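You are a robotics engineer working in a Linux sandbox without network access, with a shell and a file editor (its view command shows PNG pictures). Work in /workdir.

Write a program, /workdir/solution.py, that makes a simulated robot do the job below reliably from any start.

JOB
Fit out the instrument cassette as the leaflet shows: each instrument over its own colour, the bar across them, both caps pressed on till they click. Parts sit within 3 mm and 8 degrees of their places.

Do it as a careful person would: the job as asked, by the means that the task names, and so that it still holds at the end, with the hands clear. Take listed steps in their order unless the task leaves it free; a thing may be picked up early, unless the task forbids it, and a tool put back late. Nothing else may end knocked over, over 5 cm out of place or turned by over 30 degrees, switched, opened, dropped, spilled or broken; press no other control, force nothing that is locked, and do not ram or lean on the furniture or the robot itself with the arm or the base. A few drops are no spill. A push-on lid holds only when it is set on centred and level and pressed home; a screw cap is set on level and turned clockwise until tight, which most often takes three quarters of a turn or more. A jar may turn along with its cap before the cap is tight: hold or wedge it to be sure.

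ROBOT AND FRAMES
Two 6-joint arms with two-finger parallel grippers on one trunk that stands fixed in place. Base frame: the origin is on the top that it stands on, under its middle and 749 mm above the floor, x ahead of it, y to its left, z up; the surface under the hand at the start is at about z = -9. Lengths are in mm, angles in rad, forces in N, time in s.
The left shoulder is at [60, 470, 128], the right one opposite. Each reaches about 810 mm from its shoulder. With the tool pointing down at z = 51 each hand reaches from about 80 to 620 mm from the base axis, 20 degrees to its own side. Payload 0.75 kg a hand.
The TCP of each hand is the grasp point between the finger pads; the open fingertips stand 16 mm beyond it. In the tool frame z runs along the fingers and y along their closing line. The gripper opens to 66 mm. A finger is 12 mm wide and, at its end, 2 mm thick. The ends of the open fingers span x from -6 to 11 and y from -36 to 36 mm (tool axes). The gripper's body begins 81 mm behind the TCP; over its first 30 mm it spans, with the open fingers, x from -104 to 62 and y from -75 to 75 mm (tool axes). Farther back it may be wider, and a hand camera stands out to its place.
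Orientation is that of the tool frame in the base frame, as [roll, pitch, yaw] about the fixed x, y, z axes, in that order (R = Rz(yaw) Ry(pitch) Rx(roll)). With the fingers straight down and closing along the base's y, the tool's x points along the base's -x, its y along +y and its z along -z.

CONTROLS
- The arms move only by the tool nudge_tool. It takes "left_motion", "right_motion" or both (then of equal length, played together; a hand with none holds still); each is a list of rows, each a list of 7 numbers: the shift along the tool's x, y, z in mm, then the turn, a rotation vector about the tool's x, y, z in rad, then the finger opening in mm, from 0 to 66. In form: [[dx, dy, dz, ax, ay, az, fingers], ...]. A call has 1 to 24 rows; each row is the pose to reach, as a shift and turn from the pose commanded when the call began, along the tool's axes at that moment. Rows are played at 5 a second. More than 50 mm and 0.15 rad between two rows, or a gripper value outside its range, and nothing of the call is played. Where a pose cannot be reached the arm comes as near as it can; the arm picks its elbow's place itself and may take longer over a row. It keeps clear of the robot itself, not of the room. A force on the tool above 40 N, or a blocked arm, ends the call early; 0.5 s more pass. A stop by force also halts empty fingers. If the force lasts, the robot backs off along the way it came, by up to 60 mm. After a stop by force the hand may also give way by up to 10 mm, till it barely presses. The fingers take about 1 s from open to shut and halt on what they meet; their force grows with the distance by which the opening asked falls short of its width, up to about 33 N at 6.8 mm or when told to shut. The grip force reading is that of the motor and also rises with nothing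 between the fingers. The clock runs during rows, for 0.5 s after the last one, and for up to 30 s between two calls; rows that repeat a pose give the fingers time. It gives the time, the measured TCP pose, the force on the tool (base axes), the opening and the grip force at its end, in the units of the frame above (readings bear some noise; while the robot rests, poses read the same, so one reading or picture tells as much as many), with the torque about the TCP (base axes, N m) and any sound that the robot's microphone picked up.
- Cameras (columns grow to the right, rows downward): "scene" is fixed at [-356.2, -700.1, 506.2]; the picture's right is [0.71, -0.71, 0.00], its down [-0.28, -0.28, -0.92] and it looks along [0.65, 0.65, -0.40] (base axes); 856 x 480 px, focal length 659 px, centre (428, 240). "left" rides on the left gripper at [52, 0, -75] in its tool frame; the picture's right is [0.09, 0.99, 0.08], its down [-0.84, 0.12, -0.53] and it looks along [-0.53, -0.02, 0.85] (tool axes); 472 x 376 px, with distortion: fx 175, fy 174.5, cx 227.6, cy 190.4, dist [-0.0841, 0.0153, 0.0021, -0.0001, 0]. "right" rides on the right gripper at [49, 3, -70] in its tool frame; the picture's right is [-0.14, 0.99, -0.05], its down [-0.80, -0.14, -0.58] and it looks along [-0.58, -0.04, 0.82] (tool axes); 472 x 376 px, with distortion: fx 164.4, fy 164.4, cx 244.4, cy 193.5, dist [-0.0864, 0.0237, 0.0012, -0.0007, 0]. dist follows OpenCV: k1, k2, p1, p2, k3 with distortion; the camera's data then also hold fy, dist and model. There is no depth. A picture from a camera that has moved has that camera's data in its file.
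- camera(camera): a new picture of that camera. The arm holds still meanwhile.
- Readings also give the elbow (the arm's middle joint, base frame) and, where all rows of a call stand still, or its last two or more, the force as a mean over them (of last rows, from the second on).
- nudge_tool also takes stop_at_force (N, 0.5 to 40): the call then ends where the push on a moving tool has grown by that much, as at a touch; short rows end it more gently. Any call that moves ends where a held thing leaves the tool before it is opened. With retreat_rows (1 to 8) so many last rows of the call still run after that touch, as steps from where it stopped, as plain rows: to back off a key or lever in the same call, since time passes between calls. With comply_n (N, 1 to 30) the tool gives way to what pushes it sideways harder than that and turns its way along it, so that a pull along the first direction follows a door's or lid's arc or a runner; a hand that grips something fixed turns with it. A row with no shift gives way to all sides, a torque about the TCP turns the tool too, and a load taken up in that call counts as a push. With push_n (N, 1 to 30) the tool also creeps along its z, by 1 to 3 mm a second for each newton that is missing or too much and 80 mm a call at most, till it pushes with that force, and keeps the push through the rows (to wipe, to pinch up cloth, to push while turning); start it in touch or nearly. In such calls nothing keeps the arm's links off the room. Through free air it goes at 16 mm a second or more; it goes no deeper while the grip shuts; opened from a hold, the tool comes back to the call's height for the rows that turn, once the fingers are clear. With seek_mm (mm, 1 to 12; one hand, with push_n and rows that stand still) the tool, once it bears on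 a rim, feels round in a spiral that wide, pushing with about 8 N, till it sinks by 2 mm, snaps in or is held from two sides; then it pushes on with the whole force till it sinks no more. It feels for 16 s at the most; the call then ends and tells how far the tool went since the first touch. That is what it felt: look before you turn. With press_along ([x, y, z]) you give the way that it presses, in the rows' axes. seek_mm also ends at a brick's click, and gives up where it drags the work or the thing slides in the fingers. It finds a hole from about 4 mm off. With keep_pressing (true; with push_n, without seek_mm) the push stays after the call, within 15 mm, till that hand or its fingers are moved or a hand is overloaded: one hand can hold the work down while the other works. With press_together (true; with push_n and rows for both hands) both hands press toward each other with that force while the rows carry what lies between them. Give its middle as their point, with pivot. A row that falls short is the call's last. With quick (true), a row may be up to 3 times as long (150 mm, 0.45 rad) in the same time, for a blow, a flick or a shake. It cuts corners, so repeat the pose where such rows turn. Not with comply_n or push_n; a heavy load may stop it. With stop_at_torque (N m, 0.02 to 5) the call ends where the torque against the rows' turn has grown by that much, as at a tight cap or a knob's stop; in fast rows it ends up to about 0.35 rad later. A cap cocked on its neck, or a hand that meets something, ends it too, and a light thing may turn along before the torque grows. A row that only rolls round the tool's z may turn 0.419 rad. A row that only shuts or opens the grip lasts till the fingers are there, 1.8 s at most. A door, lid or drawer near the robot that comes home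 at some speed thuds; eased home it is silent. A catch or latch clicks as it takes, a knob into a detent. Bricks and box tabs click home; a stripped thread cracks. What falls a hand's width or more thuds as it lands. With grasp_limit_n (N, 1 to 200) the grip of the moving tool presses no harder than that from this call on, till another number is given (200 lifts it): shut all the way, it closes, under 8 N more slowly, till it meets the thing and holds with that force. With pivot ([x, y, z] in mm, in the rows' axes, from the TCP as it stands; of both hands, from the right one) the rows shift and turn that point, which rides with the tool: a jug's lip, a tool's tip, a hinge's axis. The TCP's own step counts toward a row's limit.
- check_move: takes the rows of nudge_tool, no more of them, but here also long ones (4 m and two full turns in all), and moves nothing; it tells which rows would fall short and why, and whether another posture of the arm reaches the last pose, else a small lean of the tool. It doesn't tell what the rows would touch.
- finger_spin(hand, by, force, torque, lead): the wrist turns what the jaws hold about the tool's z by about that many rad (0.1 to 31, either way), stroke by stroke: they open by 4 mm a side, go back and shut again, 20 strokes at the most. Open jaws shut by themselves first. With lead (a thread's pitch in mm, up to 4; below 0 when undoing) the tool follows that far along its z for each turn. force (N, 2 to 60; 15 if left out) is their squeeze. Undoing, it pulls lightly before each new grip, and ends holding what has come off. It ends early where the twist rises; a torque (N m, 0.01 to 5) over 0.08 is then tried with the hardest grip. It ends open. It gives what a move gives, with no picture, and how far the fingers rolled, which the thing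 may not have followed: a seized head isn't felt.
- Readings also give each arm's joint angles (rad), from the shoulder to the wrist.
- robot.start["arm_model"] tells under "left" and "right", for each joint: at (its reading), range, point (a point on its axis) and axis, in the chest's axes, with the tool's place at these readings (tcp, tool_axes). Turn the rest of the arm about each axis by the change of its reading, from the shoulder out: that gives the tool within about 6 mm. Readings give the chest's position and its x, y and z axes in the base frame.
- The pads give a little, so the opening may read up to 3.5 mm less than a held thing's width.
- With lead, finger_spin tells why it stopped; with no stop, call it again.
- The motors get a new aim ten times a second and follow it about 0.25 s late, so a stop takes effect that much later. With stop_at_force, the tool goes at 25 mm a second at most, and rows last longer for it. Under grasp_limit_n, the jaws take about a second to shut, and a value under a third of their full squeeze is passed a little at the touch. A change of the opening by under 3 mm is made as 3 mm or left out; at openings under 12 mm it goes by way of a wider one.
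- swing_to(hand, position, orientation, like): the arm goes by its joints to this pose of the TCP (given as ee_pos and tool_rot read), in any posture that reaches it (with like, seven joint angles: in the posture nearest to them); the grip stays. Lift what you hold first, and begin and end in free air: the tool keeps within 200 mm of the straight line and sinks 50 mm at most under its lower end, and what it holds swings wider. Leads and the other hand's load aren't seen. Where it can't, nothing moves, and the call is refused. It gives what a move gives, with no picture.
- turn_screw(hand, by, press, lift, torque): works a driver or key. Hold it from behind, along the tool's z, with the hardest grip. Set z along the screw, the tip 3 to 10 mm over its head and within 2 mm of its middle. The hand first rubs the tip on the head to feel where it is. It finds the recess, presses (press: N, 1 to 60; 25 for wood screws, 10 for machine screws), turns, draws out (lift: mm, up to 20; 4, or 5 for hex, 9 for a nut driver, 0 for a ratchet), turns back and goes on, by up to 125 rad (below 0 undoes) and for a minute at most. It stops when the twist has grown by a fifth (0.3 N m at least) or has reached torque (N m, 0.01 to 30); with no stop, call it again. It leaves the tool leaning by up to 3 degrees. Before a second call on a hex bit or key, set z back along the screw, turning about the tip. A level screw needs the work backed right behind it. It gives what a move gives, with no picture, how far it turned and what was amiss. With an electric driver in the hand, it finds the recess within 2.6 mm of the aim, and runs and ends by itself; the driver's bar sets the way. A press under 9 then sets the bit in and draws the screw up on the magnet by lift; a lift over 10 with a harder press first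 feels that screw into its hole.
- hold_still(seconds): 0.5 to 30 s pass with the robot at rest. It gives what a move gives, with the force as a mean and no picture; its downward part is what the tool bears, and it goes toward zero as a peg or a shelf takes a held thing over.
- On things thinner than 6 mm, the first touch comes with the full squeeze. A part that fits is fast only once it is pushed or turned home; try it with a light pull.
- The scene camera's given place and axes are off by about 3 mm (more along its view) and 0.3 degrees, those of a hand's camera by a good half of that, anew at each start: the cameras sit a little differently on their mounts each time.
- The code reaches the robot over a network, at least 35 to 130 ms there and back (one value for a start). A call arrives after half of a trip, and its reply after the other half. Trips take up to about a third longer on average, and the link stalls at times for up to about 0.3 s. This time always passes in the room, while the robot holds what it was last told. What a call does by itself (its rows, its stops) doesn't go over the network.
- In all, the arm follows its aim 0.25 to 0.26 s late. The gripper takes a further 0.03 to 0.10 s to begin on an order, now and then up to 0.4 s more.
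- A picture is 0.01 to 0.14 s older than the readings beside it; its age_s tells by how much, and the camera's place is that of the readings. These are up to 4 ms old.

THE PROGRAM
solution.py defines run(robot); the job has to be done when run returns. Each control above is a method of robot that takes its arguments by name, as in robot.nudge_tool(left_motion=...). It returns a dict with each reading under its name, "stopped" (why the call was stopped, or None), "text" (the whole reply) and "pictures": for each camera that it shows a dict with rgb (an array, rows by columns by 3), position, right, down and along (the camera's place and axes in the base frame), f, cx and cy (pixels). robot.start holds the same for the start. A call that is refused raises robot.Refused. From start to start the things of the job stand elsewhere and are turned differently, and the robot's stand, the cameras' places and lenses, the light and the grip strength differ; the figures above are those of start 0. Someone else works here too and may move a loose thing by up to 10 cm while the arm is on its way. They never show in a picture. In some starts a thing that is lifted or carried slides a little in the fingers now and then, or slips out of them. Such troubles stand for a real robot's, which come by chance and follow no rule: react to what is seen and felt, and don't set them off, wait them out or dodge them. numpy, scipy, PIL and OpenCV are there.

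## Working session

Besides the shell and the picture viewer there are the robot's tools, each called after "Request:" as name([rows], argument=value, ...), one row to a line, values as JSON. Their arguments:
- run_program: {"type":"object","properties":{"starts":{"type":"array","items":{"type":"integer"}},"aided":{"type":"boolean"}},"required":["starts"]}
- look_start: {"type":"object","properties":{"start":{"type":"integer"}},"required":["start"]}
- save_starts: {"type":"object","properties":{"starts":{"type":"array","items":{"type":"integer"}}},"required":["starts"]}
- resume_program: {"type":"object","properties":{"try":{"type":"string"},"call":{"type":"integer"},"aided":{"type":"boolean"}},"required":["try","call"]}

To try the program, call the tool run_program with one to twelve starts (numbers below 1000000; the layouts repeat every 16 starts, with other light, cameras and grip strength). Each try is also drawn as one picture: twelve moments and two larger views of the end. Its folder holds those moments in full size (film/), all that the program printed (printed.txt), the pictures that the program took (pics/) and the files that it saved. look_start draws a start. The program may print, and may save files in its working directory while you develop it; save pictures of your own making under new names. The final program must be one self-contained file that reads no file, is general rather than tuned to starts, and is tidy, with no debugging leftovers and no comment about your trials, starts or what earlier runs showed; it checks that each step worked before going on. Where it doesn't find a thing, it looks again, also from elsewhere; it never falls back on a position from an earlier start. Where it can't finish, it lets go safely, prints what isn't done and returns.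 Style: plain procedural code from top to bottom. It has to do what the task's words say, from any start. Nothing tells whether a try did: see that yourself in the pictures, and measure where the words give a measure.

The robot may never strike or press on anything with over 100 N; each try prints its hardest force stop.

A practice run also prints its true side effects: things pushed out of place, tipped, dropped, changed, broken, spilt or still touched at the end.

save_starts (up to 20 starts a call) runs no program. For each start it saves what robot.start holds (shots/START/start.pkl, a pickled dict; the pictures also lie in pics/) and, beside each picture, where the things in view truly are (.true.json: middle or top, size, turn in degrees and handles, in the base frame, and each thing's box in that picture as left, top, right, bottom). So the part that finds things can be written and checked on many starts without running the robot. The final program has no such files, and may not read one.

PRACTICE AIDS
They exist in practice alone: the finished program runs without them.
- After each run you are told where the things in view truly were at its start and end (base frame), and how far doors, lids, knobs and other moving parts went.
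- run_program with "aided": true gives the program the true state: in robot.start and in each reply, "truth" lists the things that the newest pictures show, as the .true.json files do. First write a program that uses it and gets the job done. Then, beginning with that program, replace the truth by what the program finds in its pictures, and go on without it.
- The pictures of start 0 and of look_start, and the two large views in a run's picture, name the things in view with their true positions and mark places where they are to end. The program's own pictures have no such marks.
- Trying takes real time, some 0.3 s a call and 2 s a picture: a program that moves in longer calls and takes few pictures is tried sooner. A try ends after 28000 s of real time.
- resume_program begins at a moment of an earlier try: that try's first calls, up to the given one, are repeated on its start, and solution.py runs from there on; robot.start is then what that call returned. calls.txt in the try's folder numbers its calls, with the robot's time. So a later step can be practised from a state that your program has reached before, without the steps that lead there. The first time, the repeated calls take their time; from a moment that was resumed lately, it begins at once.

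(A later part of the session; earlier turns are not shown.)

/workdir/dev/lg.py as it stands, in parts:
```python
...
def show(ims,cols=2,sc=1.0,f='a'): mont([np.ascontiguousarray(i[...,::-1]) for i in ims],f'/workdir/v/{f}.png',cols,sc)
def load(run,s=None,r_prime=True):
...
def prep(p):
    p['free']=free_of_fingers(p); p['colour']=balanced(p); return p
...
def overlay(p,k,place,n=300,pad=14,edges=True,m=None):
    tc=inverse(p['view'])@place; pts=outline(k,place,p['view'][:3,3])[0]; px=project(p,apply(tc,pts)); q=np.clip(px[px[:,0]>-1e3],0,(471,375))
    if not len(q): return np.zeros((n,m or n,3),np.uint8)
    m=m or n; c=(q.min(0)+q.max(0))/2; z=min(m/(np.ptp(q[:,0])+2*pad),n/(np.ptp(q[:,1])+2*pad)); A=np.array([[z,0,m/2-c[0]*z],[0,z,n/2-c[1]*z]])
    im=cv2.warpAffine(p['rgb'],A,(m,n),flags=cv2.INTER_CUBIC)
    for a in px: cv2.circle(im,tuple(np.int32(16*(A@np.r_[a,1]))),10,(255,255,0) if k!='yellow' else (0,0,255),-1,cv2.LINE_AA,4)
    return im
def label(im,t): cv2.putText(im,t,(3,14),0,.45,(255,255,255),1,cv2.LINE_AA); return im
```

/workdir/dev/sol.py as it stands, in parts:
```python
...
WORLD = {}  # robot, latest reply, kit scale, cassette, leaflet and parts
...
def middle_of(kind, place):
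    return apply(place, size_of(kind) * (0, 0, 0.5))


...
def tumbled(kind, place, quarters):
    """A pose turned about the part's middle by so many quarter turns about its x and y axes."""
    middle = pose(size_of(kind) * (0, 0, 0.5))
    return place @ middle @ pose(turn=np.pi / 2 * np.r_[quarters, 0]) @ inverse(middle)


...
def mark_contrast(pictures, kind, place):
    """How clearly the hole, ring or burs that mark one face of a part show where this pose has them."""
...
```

Request:
run_program(starts=[96,97,98,99,100,101,102,103,104,105,106,108], aided=true)

```text
start 96: the program ran to its end; ended at 543 s after 356 calls; force stops 0; side effects: none; picture: runs/043_start96/film.png
truly, at the start (base frame, mm): instrument comb middle [418.0, -399.0, 1.0], turned 33.0 degrees; instrument comb middle [184.0, -121.0, 1.0], turned -99.0 degrees; red mirror middle [300.0, 365.0, 10.0], turned -86.0 degrees; orange probe middle [295.0, 444.0, 10.0], turned -86.0 degrees; yellow explorer middle [313.0, 203.0, 10.0], turned 94.0 degrees; green scaler middle [298.0, 404.0, 10.0], turned -86.0 degrees; blue plugger middle [303.0, 324.0, 10.0], turned -86.0 degrees; purple burnisher middle [309.0, 243.0, 10.0], turned 94.0 degrees; black excavator middle [307.0, 283.0, 10.0], turned -86.0 degrees; dappen pot middle [387.0, -271.0, 8.0], turned 80.0 degrees; bur holder middle [343.0, -212.0, 12.0], turned -45.0 degrees; pellet dispenser middle [420.0, -224.0, 8.0], turned -36.0 degrees; hold-down bar middle [258.0, -298.0, -3.0], turned -6.0 degrees; bar cap middle [559.0, 464.0, -1.0], turned -169.0 degrees; bar cap middle [464.0, 255.0, -1.0], turned 51.0 degrees; instrument cassette middle [374.0, 22.0, 15.0], turned -91.0 degrees
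truly, at the end (base frame, mm): instrument comb middle [341.0, 49.0, 5.0], turned -91.0 degrees; instrument comb middle [407.0, 49.0, 5.0], turned 89.0 degrees; red mirror middle [300.0, 365.0, 10.0], turned -86.0 degrees; orange probe middle [295.0, 444.0, 10.0], turned -86.0 degrees; yellow explorer middle [313.0, 203.0, 10.0], turned 94.0 degrees; green scaler middle [298.0, 404.0, 10.0], turned -86.0 degrees; blue plugger middle [303.0, 324.0, 10.0], turned -86.0 degrees; purple burnisher middle [309.0, 243.0, 10.0], turned 94.0 degrees; black excavator middle [307.0, 283.0, 10.0], turned -86.0 degrees; dappen pot middle [387.0, -271.0, 8.0], turned 80.0 degrees; bur holder middle [343.0, -212.0, 12.0], turned -45.0 degrees; pellet dispenser middle [420.0, -224.0, 8.0], turned -36.0 degrees; hold-down bar middle [375.0, 49.0, 23.0], turned -91.0 degrees; bar cap middle [559.0, 464.0, -1.0], turned -169.0 degrees; bar cap middle [464.0, 255.0, -1.0], turned 51.0 degrees; instrument rest middle [303.0, 324.0, 3.0], turned -86.0 degrees
192 Trying again: test drop
286 Trying again: test drop
326 Trying again: the comb has moved
423 Trying again: test drop
473 Trying again: the right arm stopped: stopped in row 8 (right hand): the held thing left the tool; the commanded pose is now the measured one
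The cassette is fitted out.

start 97: the program ran to its end; ended at 748 s after 506 calls; force stops 0; side effects: none; picture: runs/043_start97/film.png
truly, at the start (base frame, mm): instrument comb middle [97.0, 139.0, 1.0], turned 24.0 degrees; instrument comb middle [210.0, -183.0, 1.0], turned 34.0 degrees; red mirror middle [276.0, 499.0, 10.0], turned -89.0 degrees; orange probe middle [276.0, 540.0, 10.0], turned -89.0 degrees; yellow explorer middle [283.0, 292.0, 10.0], turned 91.0 degrees; green scaler middle [281.0, 332.0, 10.0], turned -89.0 degrees; blue plugger middle [279.0, 416.0, 10.0], turned -89.0 degrees; purple burnisher middle [281.0, 375.0, 10.0], turned -89.0 degrees; black excavator middle [278.0, 458.0, 10.0], turned -89.0 degrees; dappen pot middle [146.0, -39.0, 7.0], turned 90.0 degrees; bur holder middle [69.0, -224.0, 11.0], turned -45.0 degrees; pellet dispenser middle [304.0, -250.0, 7.0], turned -59.0 degrees; hold-down bar middle [210.0, -107.0, -4.0], turned 12.0 degrees; bar cap middle [385.0, 607.0, -2.0], turned 96.0 degrees; bar cap middle [142.0, 579.0, -2.0], turned 1.0 degrees; model premolar middle [395.0, -491.0, 20.0], turned -84.0 degrees
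truly, at the end (base frame, mm): 
195 Trying again: test drop
210 Trying again: the left arm has no free way
227 Trying again: the left arm has no free way
244 Trying again: the left arm has no free way
261 Trying again: the left arm has no free way
278 Trying again: the left arm has no free way
296 Trying again: the left arm has no free way
313 Trying again: the left arm has no free way
330 Trying again: the left arm has no free way
347 Trying again: the left arm has no free way
364 Trying again: the left arm has no free way
381 Trying again: the left arm has no free way
398 Trying again: the left arm has no free way
416 Trying again: the left arm has no free way
FAILED the comb could not be fitted
420 Trying again: the comb is not where it was
436 Trying again: the left arm has no free way
453 Trying again: the left arm has no free way
470 Trying again: the left arm has no free way
487 Trying again: the left arm has no free way
504 Trying again: the left arm has no free way
521 Trying again: the left arm has no free way
538 Trying again: the left arm has no free way
555 Trying again: the left arm has no free way
572 Trying again: the left arm has no free way
590 Trying again: the left arm has no free way
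606 Trying again: the left arm has no free way
623 Trying again: the left arm has no free way
640 Trying again: the left arm has no free way
FAILED the comb could not be fitted
671 Trying again: test drop
The cassette is fitted out.

start 98: the program ran to its end; ended at 777 s after 469 calls; force stops 0; side effects: none; picture: runs/043_start98/film.png
truly, at the start (base frame, mm): instrument comb middle [148.0, 90.0, 3.0], turned -80.0 degrees; instrument comb middle [503.0, -174.0, 3.0], turned -137.0 degrees; red mirror middle [265.0, 448.0, 11.0], turned -117.0 degrees; orange probe middle [335.0, 586.0, 11.0], turned -117.0 degrees; yellow explorer middle [230.0, 379.0, 11.0], turned 63.0 degrees; green scaler middle [300.0, 517.0, 11.0], turned -116.0 degrees; blue plugger middle [317.0, 552.0, 11.0], turned -117.0 degrees; purple burnisher middle [282.0, 483.0, 11.0], turned -117.0 degrees; black excavator middle [247.0, 414.0, 11.0], turned -117.0 degrees; dappen pot middle [251.0, -105.0, 9.0], turned -64.0 degrees; bur holder middle [341.0, -72.0, 12.0], turned 3.0 degrees; pellet dispenser middle [339.0, -149.0, 9.0], turned 19.0 degrees; hold-down bar middle [285.0, -215.0, -2.0], turned -3.0 degrees; bar cap middle [89.0, 336.0, 0.0], turned 89.0 degrees; bar cap middle [25.0, 166.0, 0.0], turned 58.0 degrees; model premolar middle [398.0, -472.0, 24.0], turned -84.0 degrees
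truly, at the end (base frame, mm): instrument comb middle [337.0, 142.0, 6.0], turned 96.0 degrees; instrument comb middle [275.0, 136.0, 6.0], turned 96.0 degrees; red mirror middle [265.0, 448.0, 11.0], turned -117.0 degrees; orange probe middle [335.0, 586.0, 11.0], turned -117.0 degrees; yellow explorer middle [230.0, 379.0, 11.0], turned 63.0 degrees; green scaler middle [300.0, 517.0, 11.0], turned -116.0 degrees; blue plugger middle [317.0, 552.0, 11.0], turned -117.0 degrees; purple burnisher middle [282.0, 483.0, 11.0], turned -117.0 degrees; black excavator middle [247.0, 414.0, 11.0], turned -117.0 degrees; dappen pot middle [251.0, -105.0, 9.0], turned -64.0 degrees; bur holder middle [341.0, -72.0, 12.0], turned 3.0 degrees; pellet dispenser middle [339.0, -149.0, 9.0], turned 19.0 degrees; hold-down bar middle [306.0, 139.0, 23.0], turned 96.0 degrees; bar cap middle [89.0, 336.0, 0.0], turned 89.0 degrees; bar cap middle [25.0, 166.0, 0.0], turned 58.0 degrees; model molar middle [340.0, -421.0, 23.0], turned -84.0 degrees
192 Trying again: test drop
355 Trying again: test drop
517 Trying again: test drop
591 Trying again: the bar does not sit right
692 Trying again: the bar does not go into its place
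The cassette is fitted out.

start 99: the program ran to its end; ended at 673 s after 441 calls; force stops 0; side effects: none; picture: runs/043_start99/film.png
truly, at the start (base frame, mm): instrument comb middle [351.0, -366.0, 9.0], turned -177.0 degrees; instrument comb middle [175.0, -315.0, 9.0], turned 2.0 degrees; red mirror middle [318.0, 378.0, 17.0], turned -112.0 degrees; orange probe middle [350.0, 540.0, 18.0], turned -109.0 degrees; yellow explorer middle [270.0, 309.0, 18.0], turned 71.0 degrees; green scaler middle [309.0, 424.0, 18.0], turned -109.0 degrees; blue plugger middle [336.0, 502.0, 18.0], turned -109.0 degrees; purple burnisher middle [322.0, 464.0, 18.0], turned -109.0 degrees; black excavator middle [282.0, 347.0, 18.0], turned -109.0 degrees; dappen pot middle [176.0, -133.0, 15.0], turned 163.0 degrees; bur holder middle [165.0, -204.0, 19.0], turned 17.0 degrees; pellet dispenser middle [393.0, -183.0, 15.0], turned 41.0 degrees; hold-down bar middle [390.0, -278.0, 4.0], turned -11.0 degrees; bar cap middle [497.0, 35.0, 6.0], turned -37.0 degrees; bar cap middle [225.0, 218.0, 6.0], turned -88.0 degrees; instrument cassette middle [358.0, 60.0, 22.0], turned -92.0 degrees
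truly, at the end (base frame, mm): instrument comb middle [326.0, 88.0, 13.0], turned -92.0 degrees; instrument comb middle [393.0, 87.0, 13.0], turned -92.0 degrees; red mirror middle [318.0, 378.0, 17.0], turned -112.0 degrees; orange probe middle [350.0, 540.0, 18.0], turned -109.0 degrees; yellow explorer middle [270.0, 309.0, 18.0], turned 71.0 degrees; green scaler middle [309.0, 424.0, 18.0], turned -109.0 degrees; blue plugger middle [336.0, 502.0, 18.0], turned -109.0 degrees; purple burnisher middle [322.0, 464.0, 18.0], turned -109.0 degrees; black excavator middle [282.0, 347.0, 18.0], turned -109.0 degrees; dappen pot middle [176.0, -133.0, 15.0], turned 163.0 degrees; bur holder middle [165.0, -204.0, 19.0], turned 17.0 degrees; pellet dispenser middle [393.0, -183.0, 15.0], turned 41.0 degrees; hold-down bar middle [359.0, 86.0, 30.0], turned -92.0 degrees; bar cap middle [497.0, 35.0, 6.0], turned -37.0 degrees; bar cap middle [225.0, 218.0, 6.0], turned -88.0 degrees; instrument rest middle [309.0, 424.0, 11.0], turned -109.0 degrees
190 Trying again: test drop
346 Trying again: test drop
493 Trying again: test drop
562 Trying again: the bar does not sit right
The cassette is fitted out.

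start 100: the program ran to its end; ended at 1804 s after 1061 calls; force stops 0; side effects: none; picture: runs/043_start100/film.png
truly, at the start (base frame, mm): instrument comb middle [472.0, 12.0, 9.0], turned 89.0 degrees; instrument comb middle [133.0, -9.0, 9.0], turned 93.0 degrees; red mirror middle [278.0, 406.0, 18.0], turned -109.0 degrees; orange probe middle [252.0, 329.0, 18.0], turned -109.0 degrees; yellow explorer middle [239.0, 290.0, 18.0], turned 71.0 degrees; green scaler middle [292.0, 444.0, 18.0], turned -109.0 degrees; blue plugger middle [319.0, 520.0, 18.0], turned -109.0 degrees; purple burnisher middle [266.0, 366.0, 18.0], turned -109.0 degrees; black excavator middle [305.0, 482.0, 18.0], turned -109.0 degrees; dappen pot middle [297.0, -167.0, 15.0], turned 92.0 degrees; bur holder middle [524.0, -360.0, 19.0], turned 105.0 degrees; pellet dispenser middle [353.0, -372.0, 15.0], turned -91.0 degrees; hold-down bar middle [362.0, -236.0, 5.0], turned 29.0 degrees; bar cap middle [521.0, 540.0, 6.0], turned 24.0 degrees; bar cap middle [402.0, 309.0, 6.0], turned 106.0 degrees; instrument cassette middle [350.0, 64.0, 22.0], turned -89.0 degrees
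truly, at the end (base frame, mm): instrument comb middle [313.0, 93.0, 13.0], turned -89.0 degrees; instrument comb middle [380.0, 92.0, 13.0], turned 91.0 degrees; red mirror middle [278.0, 406.0, 18.0], turned -109.0 degrees; orange probe middle [252.0, 329.0, 18.0], turned -109.0 degrees; yellow explorer middle [239.0, 290.0, 18.0], turned 71.0 degrees; green scaler middle [292.0, 444.0, 18.0], turned -109.0 degrees; blue plugger middle [319.0, 520.0, 18.0], turned -109.0 degrees; purple burnisher middle [266.0, 366.0, 18.0], turned -109.0 degrees; black excavator middle [305.0, 482.0, 18.0], turned -109.0 degrees; dappen pot middle [297.0, -167.0, 15.0], turned 92.0 degrees; bur holder middle [524.0, -360.0, 19.0], turned 105.0 degrees; pellet dispenser middle [353.0, -372.0, 15.0], turned -91.0 degrees; hold-down bar middle [350.0, -217.0, 6.0], turned 24.0 degrees; bar cap middle [521.0, 540.0, 6.0], turned 24.0 degrees; model molar middle [329.0, -472.0, 30.0], turned -89.0 degrees; model premolar middle [274.0, -473.0, 31.0], turned -89.0 degrees
192 Trying again: test drop
462 Trying again: the comb has moved
616 Trying again: test drop
653 Trying again: the comb is not where it was
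685 Trying again: the comb is not where it was
732 Trying again: the fingers did not get round the comb
774 Trying again: the comb has moved
814 Trying again: the fingers did not get round the comb
862 Trying again: the fingers did not get round the comb
907 Trying again: the fingers did not get round the comb
962 Trying again: the fingers did not get round the comb
1136 Trying again: test drop
1224 Trying again: the bar has moved
1267 Trying again: the fingers missed the bar
1311 Trying again: the fingers missed the bar
1355 Trying again: the fingers missed the bar
1399 Trying again: the fingers missed the bar
1448 Trying again: the fingers missed the bar
1497 Trying again: the fingers missed the bar
1547 Trying again: the fingers missed the bar
1596 Trying again: the fingers missed the bar
1641 Trying again: the fingers missed the bar
1692 Trying again: the fingers missed the bar
1741 Trying again: the fingers missed the bar
1790 Trying again: the fingers missed the bar
FAILED the bar could not be fitted
The cassette is fitted out.

start 101: the program ran to its end; ended at 638 s after 450 calls; force stops 1, the hardest at 44 N; side effects: none; picture: runs/043_start101/film.png
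truly, at the start (base frame, mm): instrument comb middle [299.0, -118.0, 2.0], turned -8.0 degrees; instrument comb middle [144.0, -6.0, 2.0], turned 83.0 degrees; red mirror middle [458.0, 403.0, 11.0], turned -113.0 degrees; orange probe middle [504.0, 511.0, 11.0], turned -113.0 degrees; yellow explorer middle [415.0, 295.0, 11.0], turned 67.0 degrees; green scaler middle [489.0, 475.0, 11.0], turned -113.0 degrees; blue plugger middle [474.0, 440.0, 11.0], turned -113.0 degrees; purple burnisher middle [445.0, 367.0, 11.0], turned -113.0 degrees; black excavator middle [429.0, 331.0, 11.0], turned -113.0 degrees; dappen pot middle [604.0, -153.0, 8.0], turned 92.0 degrees; bur holder middle [112.0, -262.0, 12.0], turned 121.0 degrees; pellet dispenser middle [281.0, -292.0, 8.0], turned -63.0 degrees; hold-down bar middle [319.0, -206.0, -2.0], turned -22.0 degrees; bar cap middle [264.0, 286.0, 0.0], turned -76.0 degrees; bar cap middle [156.0, 349.0, 0.0], turned -77.0 degrees; instrument rest middle [459.0, 403.0, 4.0], turned -113.0 degrees
truly, at the end (base frame, mm): instrument comb middle [402.0, 117.0, 6.0], turned 89.0 degrees; instrument comb middle [339.0, 119.0, 6.0], turned -91.0 degrees; red mirror middle [458.0, 403.0, 11.0], turned -113.0 degrees; orange probe middle [504.0, 511.0, 11.0], turned -113.0 degrees; yellow explorer middle [415.0, 295.0, 11.0], turned 67.0 degrees; green scaler middle [489.0, 475.0, 11.0], turned -113.0 degrees; blue plugger middle [474.0, 440.0, 11.0], turned -113.0 degrees; purple burnisher middle [445.0, 367.0, 11.0], turned -113.0 degrees; black excavator middle [429.0, 331.0, 11.0], turned -113.0 degrees; dappen pot middle [604.0, -153.0, 8.0], turned 92.0 degrees; bur holder middle [112.0, -262.0, 12.0], turned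 121.0 degrees; pellet dispenser middle [281.0, -292.0, 8.0], turned -63.0 degrees; hold-down bar middle [370.0, 119.0, 23.0], turned 88.0 degrees; bar cap middle [264.0, 286.0, 0.0], turned -76.0 degrees; bar cap middle [156.0, 349.0, 0.0], turned -77.0 degrees; model molar middle [340.0, -421.0, 23.0], turned -95.0 degrees
187 Trying again: test drop
248 Trying again: the right arm stopped: stopped in row 6 (right hand): the force on the tool passed its limit at 44 N (the readings are from after the stop); the commanded pose is now the measured one
418 Trying again: test drop
510 Trying again: the bar is not where it was
567 Trying again: test drop
The cassette is fitted out.

start 102: the program ran to its end; ended at 712 s after 436 calls; force stops 0; side effects: none; picture: runs/043_start102/film.png
truly, at the start (base frame, mm): instrument comb middle [507.0, -302.0, 9.0], turned 148.0 degrees; instrument comb middle [188.0, -258.0, 9.0], turned -28.0 degrees; red mirror middle [356.0, 332.0, 17.0], turned -98.0 degrees; orange probe middle [372.0, 449.0, 17.0], turned -98.0 degrees; yellow explorer middle [344.0, 255.0, 17.0], turned 82.0 degrees; green scaler middle [367.0, 409.0, 17.0], turned 82.0 degrees; blue plugger middle [377.0, 487.0, 17.0], turned -98.0 degrees; purple burnisher middle [361.0, 371.0, 17.0], turned -98.0 degrees; black excavator middle [350.0, 294.0, 17.0], turned -98.0 degrees; dappen pot middle [140.0, -66.0, 15.0], turned 102.0 degrees; bur holder middle [158.0, 10.0, 18.0], turned -82.0 degrees; pellet dispenser middle [403.0, -168.0, 15.0], turned -82.0 degrees; hold-down bar middle [390.0, -217.0, 5.0], turned 13.0 degrees; bar cap middle [488.0, 446.0, 6.0], turned 149.0 degrees; bar cap middle [455.0, 262.0, 6.0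], turned 103.0 degrees; instrument cassette middle [348.0, 72.0, 21.0], turned -92.0 degrees
truly, at the end (base frame, mm): instrument comb middle [317.0, 100.0, 12.0], turned 89.0 degrees; instrument comb middle [381.0, 98.0, 12.0], turned 88.0 degrees; red mirror middle [356.0, 332.0, 17.0], turned -98.0 degrees; orange probe middle [372.0, 449.0, 17.0], turned -98.0 degrees; yellow explorer middle [344.0, 255.0, 17.0], turned 82.0 degrees; green scaler middle [367.0, 409.0, 17.0], turned 82.0 degrees; blue plugger middle [377.0, 487.0, 17.0], turned -98.0 degrees; purple burnisher middle [361.0, 371.0, 17.0], turned -98.0 degrees; black excavator middle [350.0, 294.0, 17.0], turned -98.0 degrees; dappen pot middle [140.0, -66.0, 15.0], turned 102.0 degrees; bur holder middle [158.0, 10.0, 18.0], turned -82.0 degrees; pellet dispenser middle [403.0, -168.0, 15.0], turned -82.0 degrees; hold-down bar middle [349.0, 98.0, 29.0], turned 88.0 degrees; bar cap middle [488.0, 446.0, 6.0], turned 149.0 degrees; bar cap middle [455.0, 262.0, 6.0], turned 103.0 degrees; model molar middle [309.0, -466.0, 27.0], turned -92.0 degrees
178 Trying again: the comb has moved
238 Trying again: test drop
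397 Trying again: test drop
562 Trying again: test drop
634 Trying again: the bar does not sit right
The cassette is fitted out.

start 103: the program ran to its end; ended at 610 s after 357 calls; force stops 0; side effects: none; picture: runs/043_start103/film.png
truly, at the start (base frame, mm): instrument comb middle [339.0, -92.0, 9.0], turned 3.0 degrees; instrument comb middle [413.0, -164.0, 9.0], turned 2.0 degrees; red mirror middle [261.0, 366.0, 18.0], turned -92.0 degrees; orange probe middle [267.0, 531.0, 18.0], turned -92.0 degrees; yellow explorer middle [263.0, 448.0, 18.0], turned 88.0 degrees; green scaler middle [257.0, 282.0, 18.0], turned 88.0 degrees; blue plugger middle [265.0, 490.0, 18.0], turned -92.0 degrees; purple burnisher middle [258.0, 324.0, 18.0], turned -92.0 degrees; black excavator middle [262.0, 407.0, 18.0], turned -92.0 degrees; dappen pot middle [496.0, -95.0, 15.0], turned -9.0 degrees; bur holder middle [440.0, -265.0, 19.0], turned 157.0 degrees; pellet dispenser middle [231.0, 20.0, 15.0], turned -48.0 degrees; hold-down bar middle [289.0, -197.0, 4.0], turned 1.0 degrees; bar cap middle [428.0, 589.0, 6.0], turned 76.0 degrees; bar cap middle [497.0, 158.0, 6.0], turned 57.0 degrees; instrument cassette middle [379.0, 99.0, 22.0], turned -89.0 degrees
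truly, at the end (base frame, mm): instrument comb middle [411.0, 128.0, 13.0], turned 91.0 degrees; instrument comb middle [344.0, 126.0, 13.0], turned 92.0 degrees; red mirror middle [261.0, 366.0, 18.0], turned -92.0 degrees; orange probe middle [267.0, 531.0, 18.0], turned -92.0 degrees; yellow explorer middle [263.0, 448.0, 18.0], turned 88.0 degrees; green scaler middle [257.0, 282.0, 18.0], turned 88.0 degrees; blue plugger middle [265.0, 490.0, 18.0], turned -92.0 degrees; purple burnisher middle [258.0, 324.0, 18.0], turned -92.0 degrees; black excavator middle [262.0, 407.0, 18.0], turned -92.0 degrees; dappen pot middle [496.0, -95.0, 15.0], turned -9.0 degrees; bur holder middle [440.0, -265.0, 19.0], turned 157.0 degrees; pellet dispenser middle [231.0, 20.0, 15.0], turned -48.0 degrees; hold-down bar middle [378.0, 127.0, 31.0], turned 91.0 degrees; bar cap middle [428.0, 589.0, 6.0], turned 76.0 degrees; bar cap middle [497.0, 158.0, 6.0], turned 57.0 degrees; model molar middle [377.0, -441.0, 29.0], turned -57.0 degrees
192 Trying again: test drop
289 Trying again: test drop
356 Trying again: the right arm cannot reach that far
464 Trying again: test drop
535 Trying again: the bar does not sit right
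The cassette is fitted out.

start 104: the program ran to its end; ended at 789 s after 506 calls; force stops 1, the hardest at 52 N; side effects: none; picture: runs/043_start104/film.png
truly, at the start (base frame, mm): instrument comb middle [182.0, -7.0, 2.0], turned -82.0 degrees; instrument comb middle [130.0, -276.0, 2.0], turned -93.0 degrees; red mirror middle [376.0, 466.0, 11.0], turned 87.0 degrees; orange probe middle [367.0, 267.0, 11.0], turned 87.0 degrees; yellow explorer middle [374.0, 426.0, 11.0], turned -93.0 degrees; green scaler middle [371.0, 346.0, 11.0], turned 87.0 degrees; blue plugger middle [369.0, 307.0, 11.0], turned 87.0 degrees; purple burnisher middle [372.0, 386.0, 11.0], turned 87.0 degrees; black excavator middle [364.0, 228.0, 11.0], turned -93.0 degrees; dappen pot middle [472.0, -255.0, 8.0], turned -150.0 degrees; bur holder middle [460.0, -400.0, 12.0], turned -119.0 degrees; pellet dispenser middle [264.0, -264.0, 8.0], turned 66.0 degrees; hold-down bar middle [355.0, -206.0, -2.0], turned -4.0 degrees; bar cap middle [238.0, 168.0, 0.0], turned 29.0 degrees; bar cap middle [597.0, 368.0, 0.0], turned 17.0 degrees; instrument cassette middle [350.0, 38.0, 15.0], turned -90.0 degrees
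truly, at the end (base frame, mm): instrument comb middle [383.0, 65.0, 6.0], turned 90.0 degrees; instrument comb middle [318.0, 65.0, 6.0], turned -90.0 degrees; red mirror middle [376.0, 466.0, 11.0], turned 87.0 degrees; orange probe middle [367.0, 267.0, 11.0], turned 87.0 degrees; yellow explorer middle [374.0, 426.0, 11.0], turned -93.0 degrees; green scaler middle [371.0, 346.0, 11.0], turned 87.0 degrees; blue plugger middle [369.0, 307.0, 11.0], turned 87.0 degrees; purple burnisher middle [372.0, 386.0, 11.0], turned 87.0 degrees; black excavator middle [364.0, 228.0, 11.0], turned -93.0 degrees; dappen pot middle [472.0, -255.0, 8.0], turned -150.0 degrees; bur holder middle [460.0, -400.0, 12.0], turned -119.0 degrees; pellet dispenser middle [264.0, -264.0, 8.0], turned 66.0 degrees; hold-down bar middle [350.0, 65.0, 23.0], turned 90.0 degrees; bar cap middle [238.0, 168.0, 0.0], turned 29.0 degrees; model premolar middle [300.0, -465.0, 25.0], turned -107.0 degrees; model molar middle [354.0, -482.0, 24.0], turned -107.0 degrees
194 Trying again: test drop
319 Trying again: the fingers missed the comb
500 Trying again: test drop
548 Trying again: the right arm stopped: stopped in row 1 (right hand): the force on the tool passed its limit at 52 N (the readings are from after the stop); the commanded pose is now the measured one
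711 Trying again: test drop
The cassette is fitted out.

start 105: the program ran to its end; ended at 824 s after 462 calls; force stops 0; side effects: none; picture: runs/043_start105/film.png
truly, at the start (base frame, mm): instrument comb middle [176.0, 8.0, 8.0], turned -113.0 degrees; instrument comb middle [255.0, -180.0, 8.0], turned -47.0 degrees; red mirror middle [349.0, 271.0, 17.0], turned 99.0 degrees; orange probe middle [317.0, 465.0, 17.0], turned -81.0 degrees; yellow explorer middle [353.0, 234.0, 17.0], turned 99.0 degrees; green scaler middle [329.0, 388.0, 17.0], turned -81.0 degrees; blue plugger middle [335.0, 350.0, 17.0], turned -81.0 degrees; purple burnisher middle [323.0, 427.0, 17.0], turned -81.0 degrees; black excavator middle [343.0, 310.0, 17.0], turned 99.0 degrees; dappen pot middle [230.0, -368.0, 14.0], turned 156.0 degrees; bur holder middle [393.0, -392.0, 18.0], turned -117.0 degrees; pellet dispenser middle [509.0, -291.0, 14.0], turned 42.0 degrees; hold-down bar middle [296.0, -290.0, 4.0], turned -10.0 degrees; bar cap middle [493.0, -30.0, 6.0], turned 19.0 degrees; instrument cassette middle [385.0, 12.0, 21.0], turned -96.0 degrees; cassette leaflet middle [632.0, -16.0, 140.0], turned -96.0 degrees
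truly, at the end (base frame, mm): instrument comb middle [420.0, 34.0, 12.0], turned 84.0 degrees; instrument comb middle [356.0, 42.0, 12.0], turned 84.0 degrees; red mirror middle [349.0, 271.0, 17.0], turned 99.0 degrees; yellow explorer middle [353.0, 234.0, 17.0], turned 99.0 degrees; black excavator middle [343.0, 310.0, 17.0], turned 99.0 degrees; dappen pot middle [230.0, -368.0, 14.0], turned 156.0 degrees; bur holder middle [393.0, -392.0, 18.0], turned -117.0 degrees; pellet dispenser middle [509.0, -291.0, 14.0], turned 42.0 degrees; hold-down bar middle [388.0, 38.0, 29.0], turned 84.0 degrees; bar cap middle [493.0, -30.0, 6.0], turned 19.0 degrees; bar cap middle [523.0, 362.0, 6.0], turned 49.0 degrees; instrument rest middle [335.0, 350.0, 10.0], turned -81.0 degrees; model molar middle [298.0, -519.0, 28.0], turned -96.0 degrees; model molar middle [351.0, -524.0, 28.0], turned -96.0 degrees; model premolar middle [246.0, -513.0, 29.0], turned -96.0 degrees; model molar middle [403.0, -530.0, 28.0], turned -96.0 degrees
197 Trying again: test drop
252 Trying again: the fingers did not get round the comb
400 Trying again: the comb has moved
459 Trying again: test drop
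750 Trying again: test drop
The cassette is fitted out.

start 106: the program ran to its end; ended at 1380 s after 852 calls; force stops 0; side effects: none; picture: runs/043_start106/film.png
truly, at the start (base frame, mm): instrument comb middle [158.0, 33.0, 5.0], turned -100.0 degrees; instrument comb middle [428.0, -380.0, 5.0], turned -89.0 degrees; red mirror middle [272.0, 324.0, 14.0], turned -118.0 degrees; orange probe middle [253.0, 289.0, 14.0], turned -118.0 degrees; yellow explorer middle [234.0, 253.0, 14.0], turned 62.0 degrees; green scaler middle [347.0, 466.0, 14.0], turned -118.0 degrees; blue plugger middle [310.0, 396.0, 14.0], turned -118.0 degrees; purple burnisher middle [329.0, 431.0, 14.0], turned -118.0 degrees; black excavator middle [291.0, 360.0, 14.0], turned -118.0 degrees; dappen pot middle [505.0, -292.0, 12.0], turned -149.0 degrees; bur holder middle [43.0, -128.0, 15.0], turned 42.0 degrees; pellet dispenser middle [224.0, -365.0, 12.0], turned 105.0 degrees; hold-down bar middle [206.0, -238.0, 1.0], turned -3.0 degrees; bar cap middle [201.0, 502.0, 3.0], turned 55.0 degrees; bar cap middle [394.0, 248.0, 3.0], turned -178.0 degrees; instrument cassette middle [354.0, 31.0, 19.0], turned -94.0 degrees
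truly, at the end (base frame, mm): instrument comb middle [388.0, 55.0, 9.0], turned 87.0 degrees; instrument comb middle [323.0, 60.0, 9.0], turned 86.0 degrees; red mirror middle [272.0, 324.0, 14.0], turned -118.0 degrees; orange probe middle [253.0, 289.0, 14.0], turned -118.0 degrees; yellow explorer middle [234.0, 253.0, 14.0], turned 62.0 degrees; green scaler middle [347.0, 466.0, 14.0], turned -118.0 degrees; blue plugger middle [310.0, 396.0, 14.0], turned -118.0 degrees; purple burnisher middle [329.0, 431.0, 14.0], turned -118.0 degrees; black excavator middle [291.0, 360.0, 14.0], turned -118.0 degrees; dappen pot middle [505.0, -292.0, 12.0], turned -149.0 degrees; bur holder middle [43.0, -128.0, 15.0], turned 42.0 degrees; pellet dispenser middle [224.0, -365.0, 12.0], turned 105.0 degrees; hold-down bar middle [213.0, -227.0, 3.0], turned 0.0 degrees; bar cap middle [201.0, 502.0, 3.0], turned 55.0 degrees; instrument rest middle [291.0, 360.0, 7.0], turned -118.0 degrees; model molar middle [320.0, -508.0, 25.0], turned -93.0 degrees
188 Trying again: test drop
314 Trying again: the left arm stopped: stopped in row 9 (left hand): the held thing left the tool; the commanded pose is now the measured one
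495 Trying again: the left arm stopped: stopped in row 9 (left hand): the held thing left the tool; the commanded pose is now the measured one
661 Trying again: test drop
749 Trying again: the right arm stopped: stopped in row 7 (right hand): the held thing left the tool; the commanded pose is now the measured one
805 Trying again: test drop
848 Trying again: the fingers missed the bar
895 Trying again: the fingers missed the bar
942 Trying again: the fingers missed the bar
984 Trying again: the fingers missed the bar
1029 Trying again: the bar has moved
1076 Trying again: the fingers missed the bar
1123 Trying again: the fingers missed the bar
1175 Trying again: the fingers missed the bar
1222 Trying again: the fingers missed the bar
1270 Trying again: the fingers missed the bar
1317 Trying again: the fingers missed the bar
1366 Trying again: the fingers missed the bar
FAILED the bar could not be fitted
The cassette is fitted out.

start 108: the program ran to its end; ended at 540 s after 353 calls; force stops 0; side effects: none; picture: runs/043_start108/film.png
truly, at the start (base frame, mm): instrument comb middle [424.0, -69.0, 8.0], turned 81.0 degrees; instrument comb middle [205.0, -122.0, 8.0], turned 3.0 degrees; red mirror middle [282.0, 354.0, 17.0], turned -101.0 degrees; orange probe middle [311.0, 508.0, 17.0], turned -101.0 degrees; yellow explorer middle [289.0, 392.0, 17.0], turned 79.0 degrees; green scaler middle [297.0, 431.0, 17.0], turned 79.0 degrees; blue plugger middle [275.0, 315.0, 17.0], turned 79.0 degrees; purple burnisher middle [304.0, 469.0, 17.0], turned 79.0 degrees; black excavator middle [267.0, 276.0, 17.0], turned 79.0 degrees; dappen pot middle [220.0, -265.0, 14.0], turned -104.0 degrees; bur holder middle [167.0, -259.0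, 18.0], turned -53.0 degrees; pellet dispenser middle [85.0, -329.0, 14.0], turned 74.0 degrees; hold-down bar middle [363.0, -239.0, 4.0], turned -26.0 degrees; bar cap middle [429.0, 246.0, 6.0], turned 146.0 degrees; bar cap middle [564.0, 390.0, 6.0], turned 130.0 degrees; instrument cassette middle [308.0, 79.0, 21.0], turned -92.0 degrees
truly, at the end (base frame, mm): instrument comb middle [277.0, 107.0, 12.0], turned 89.0 degrees; instrument comb middle [341.0, 106.0, 12.0], turned 88.0 degrees; red mirror middle [282.0, 354.0, 17.0], turned -101.0 degrees; orange probe middle [311.0, 508.0, 17.0], turned -101.0 degrees; yellow explorer middle [289.0, 392.0, 17.0], turned 79.0 degrees; green scaler middle [297.0, 431.0, 17.0], turned 79.0 degrees; blue plugger middle [275.0, 315.0, 17.0], turned 79.0 degrees; purple burnisher middle [304.0, 469.0, 17.0], turned 79.0 degrees; black excavator middle [267.0, 276.0, 17.0], turned 79.0 degrees; dappen pot middle [220.0, -265.0, 14.0], turned -104.0 degrees; bur holder middle [167.0, -259.0, 18.0], turned -53.0 degrees; pellet dispenser middle [85.0, -329.0, 14.0], turned 74.0 degrees; hold-down bar middle [309.0, 106.0, 29.0], turned 89.0 degrees; bar cap middle [429.0, 246.0, 6.0], turned 146.0 degrees; bar cap middle [564.0, 390.0, 6.0], turned 130.0 degrees; model premolar middle [262.0, -384.0, 27.0], turned -147.0 degrees
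196 Trying again: test drop
374 Trying again: test drop
464 Trying again: test drop
The cassette is fitted out.
```

```bash
cd /workdir && n(){ awk -v a=$2 -v b=$3 '$1>=a && $1<=b' runs/043_start$1/notes.txt | grep -vE "refused" | cut -c1-175; echo; }; n 97 170 228; n 106 790 900; n 100 1130 1270
```

```text
176 over 36 [-0.96 -0.52  0.01] 1.
176 plan left 0. [-13.39   0.    24.  ] [ 0.  0. -1.] [-1.  0.  0.]
180 near 37 [ 0.11 -0.3  -0.  ] 0.98
181 settle 1 [ 0.48 -0.59  0.6 ]
183 settle 1 [-0.   -1.16  0.89]
184 grip 12.9 13.7 [ 0.47 -1.05 -0.11]
186 held 38 [  0.03   0.    -0.17 -21.27   2.25  -1.52] 0.9 0.94
186 changed
195 SETBACK test drop
195 ==== comb
201 cassette 39 (array([0, 0]), array([-54., -18.]), 409) [np.int64(323)] [-0.01 -0.19  0.21] [ 0.06  0.27 -0.44]
210 travel [-27.56 -45.44 -41.95 -27.56 -45.44 -41.95 -27.56 -45.92 -42.4 ]
210 tight 13 41 [15. 15.] [-949  554 -500 1232 2736 1500]456/350/455 [148.71  79.45 157.23] [ 18.17 140.92 157.53]
210 SETBACK the left arm has no free way
210 ==== comb
218 cassette 41 (array([0, 0]), array([-55., -21.]), 410) [np.int64(329)] [-0.04  0.17  0.  ] [-0.49 -0.85  0.17]
227 travel [-27.14 -45.54 -42.12 -27.14 -45.54 -42.12 -27.15 -46.03 -42.58]
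227 tight 13 41 [15. 15.] [-949  554 -500 1232 2736 1500]456/350/455 [149.7   79.6  157.13] [ 18.17 140.92 157.53]
227 SETBACK the left arm has no free way
227 ==== comb

792 near 123 [-0.   -0.05  0.02] 0.74
793 settle 1 [-0.3   0.38  0.62]
794 settle 1 [0.28 1.06 0.67]
796 grip 14.4 15.27 [-0.27  0.8  -0.49]
798 held 124 [ 0.    0.26 -0.32 -7.75  1.58  4.92] 0.82 0.85
798 changed
805 SETBACK test drop
805 ==== bar
812 cassette 125 (array([0, 0]), array([-40.,  15.]), 340) [np.int64(297)] [-0.17  0.   -0.07] [-0.05 -0.06 -0.04]
830 lies 126 [ 210.71 -249.04    0.72] [-0.  0.  1.] 0.93
841 over 130 [-3.31 -0.07  0.19] 0.55
841 plan right 1.1 [-31.75   0.    20.62] [-0.45  0.   -0.89] [-0.89  0.    0.45]
844 near 131 [-2.96  1.13 -0.01] 0.4
846 settle 1 [0.83 0.47 0.25]
847 settle 1 [0.31 0.82 0.49]
848 grip 10.4 15.27 [-0.32  1.02 -0.22]
848 SETBACK the fingers missed the bar
848 ==== bar
855 cassette 132 (array([0, 0]), array([-41.,  12.]), 331) [np.int64(290)] [ 0.21 -0.2  -0.09] [-0.87 -0.23 -0.28]
873 lies 133 [ 211.19 -246.66    2.23] [-0.  0.  1.] 0.94
887 over 137 [-0.32  2.49 -0.02] 0.67
887 plan right 1.1 [31.75  0.   20.62] [ 0.45 -0.   -0.89] [ 0.89 -0.    0.45]
891 near 138 [-0.23 -0.72  0.01] 0.58
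892 settle 1 [0.22 0.65 0.37]
893 settle 1 [0.29 0.43 0.81]
895 grip 10.4 15.27 [ 0.64 -0.19 -0.22]
895 SETBACK the fingers missed the bar
895 ==== bar

1136 SETBACK test drop
1136 ==== bar
1142 cassette 171 (array([0, 0]), array([-41.,  13.]), 341) [np.int64(297)] [-0.03  0.05 -0.01] [ 0.82 -0.4   0.04]
1160 lies 172 [ 366.69 -247.99    8.06] [-0. -1. -0.] 0.96
1194 over 176 [-0.15  0.02  0.2 ] 0.97
1194 plan right 60. [ -2.21 -23.7    9.88] [0. 1. 0.] [-0.9   0.    0.44]
1224 near 177 [0.   0.01 0.09] 0.33
1224 SETBACK the bar has moved
1224 ==== bar
1230 cassette 178 (array([0, 0]), array([-42.,  13.]), 361) [np.int64(319)] [0.07 0.05 0.07] [ 0.49 -0.02 -0.  ]
1249 lies 179 [ 364.03 -240.24    1.61] [-0.02  0.    1.  ] 0.94
1259 over 183 [-0.64  0.74 -0.  ] 0.65
1259 plan right 2.4 [-29.97   0.    20.21] [-0.56  0.   -0.83] [-0.83  0.    0.56]
1263 near 184 [ 0.9  -0.71  0.04] 0.61
1264 settle 1 [ 0.72  1.44 -0.09]
1265 settle 1 [ 1.41 -0.39  0.63]
1267 grip 10.4 15.39 [-0.78 -1.   -0.37]
1267 SETBACK the fingers missed the bar
1267 ==== bar
```

```bash
cd /workdir/dev && cat > s6.py <<'E'
from lg import *
import re
ims=[]
for d in sorted(glob.glob('/workdir/runs/043_*')):
    r,s=map(int,re.findall(r'(\d+)_start(\d+)',d)[0])
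    L,P=load(r,s)
    F=[e for e in L if e[0]=='fit' and e[2]=='bar' and e[4]=='lies']
    for k in range(0,min(len(F),12),4):
        pics=[prep(P[e[1]]) for e in F[k:k+4]]; place=F[k][3]
        t=[t for p in pics for t in p['truth'] if 'hold-down' in t['name']][-1]
        print(s,F[k][1],'truth z',t['centre'][2]-WORLD['table'].round(1),'| fit',middle_of('bar',place)[2].round(1),place[2,:3],np.array([mark_contrast(pics,'bar',tumbled('bar',place,q)) for q in [(0,0),(2,0),(1,0),(3,0)]]))
        if (s,k) in ((106,0),(100,4),(99,0)): ims+=[label(overlay(p,'bar',place,n=330,m=380),'%d #%d'%(s,p['id'])) for p in pics]
show(ims,4)
E
python3 s6.py
```

```text
100 172 truth z 6.8 | fit 8.1 [-0. -1. -0.] [0.82 0.57 0.17 0.  ]
100 179 truth z 6.8 | fit 7.3 [-0.02  0.    1.  ] [0.33 0.   0.   0.  ]
100 186 truth z 6.8 | fit 7.7 [-0.01  0.    1.  ] [0.34 0.   0.   0.  ]
101 86 truth z 5.3 | fit 5.3 [-0.  0.  1.] [1.08 0.   0.36 0.  ]
101 94 truth z 5.3 | fit 5.2 [-0. -0.  1.] [1.06 0.   0.46 0.  ]
102 95 truth z 4.9 | fit 5.6 [0. 0. 1.] [0.8 0.  0.  0. ]
102 108 truth z 28.9 | fit 36.1 [-0.  0.  1.] [0.25 0.   0.   0.  ]
103 81 truth z 5.5 | fit 5.9 [0. 0. 1.] [1.06 0.   0.   0.41]
103 94 truth z 32.5 | fit 37.1 [-0. -0.  1.] [0.24 0.   0.   0.  ]
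104 110 truth z 5.8 | fit 5.8 [-0. -0.  1.] [1.12 0.   0.   0.  ]
105 109 truth z 5.7 | fit 5.3 [-0. -0.  1.] [0.89 0.   0.34 0.  ]
106 118 truth z 5.8 | fit 5.7 [-0. -0.  1.] [0.88 0.   0.   0.  ]
106 126 truth z 7.8 | fit 6.4 [-0.  0.  1.] [0.39 0.   0.   0.  ]
106 133 truth z 7.8 | fit 7.9 [-0.  0.  1.] [0.32 0.   0.   0.  ]
108 80 truth z 5.9 | fit 5.6 [-0. -0.  1.] [1.3  0.   0.47 0.  ]
96 79 truth z 5.300000000000001 | fit 5.7 [-0. -0.  1.] [0.79 0.   0.   0.  ]
96 86 truth z 5.300000000000001 | fit 5.8 [0. 0. 1.] [0.97 0.   0.   0.  ]Traceback (most recent call last):
  File "/workdir/dev/s6.py", line 10, in <module>
    t=[t for p in pics for t in p['truth'] if 'hold-down' in t['name']][-1]
      ~~~~~~~~~~~~~~~~~~~~~~~~~~~~~~~~~~~~~~~~~~~~~~~~~~~~~~~~~~~~~~~~~^^^^
IndexError: list index out of range
```

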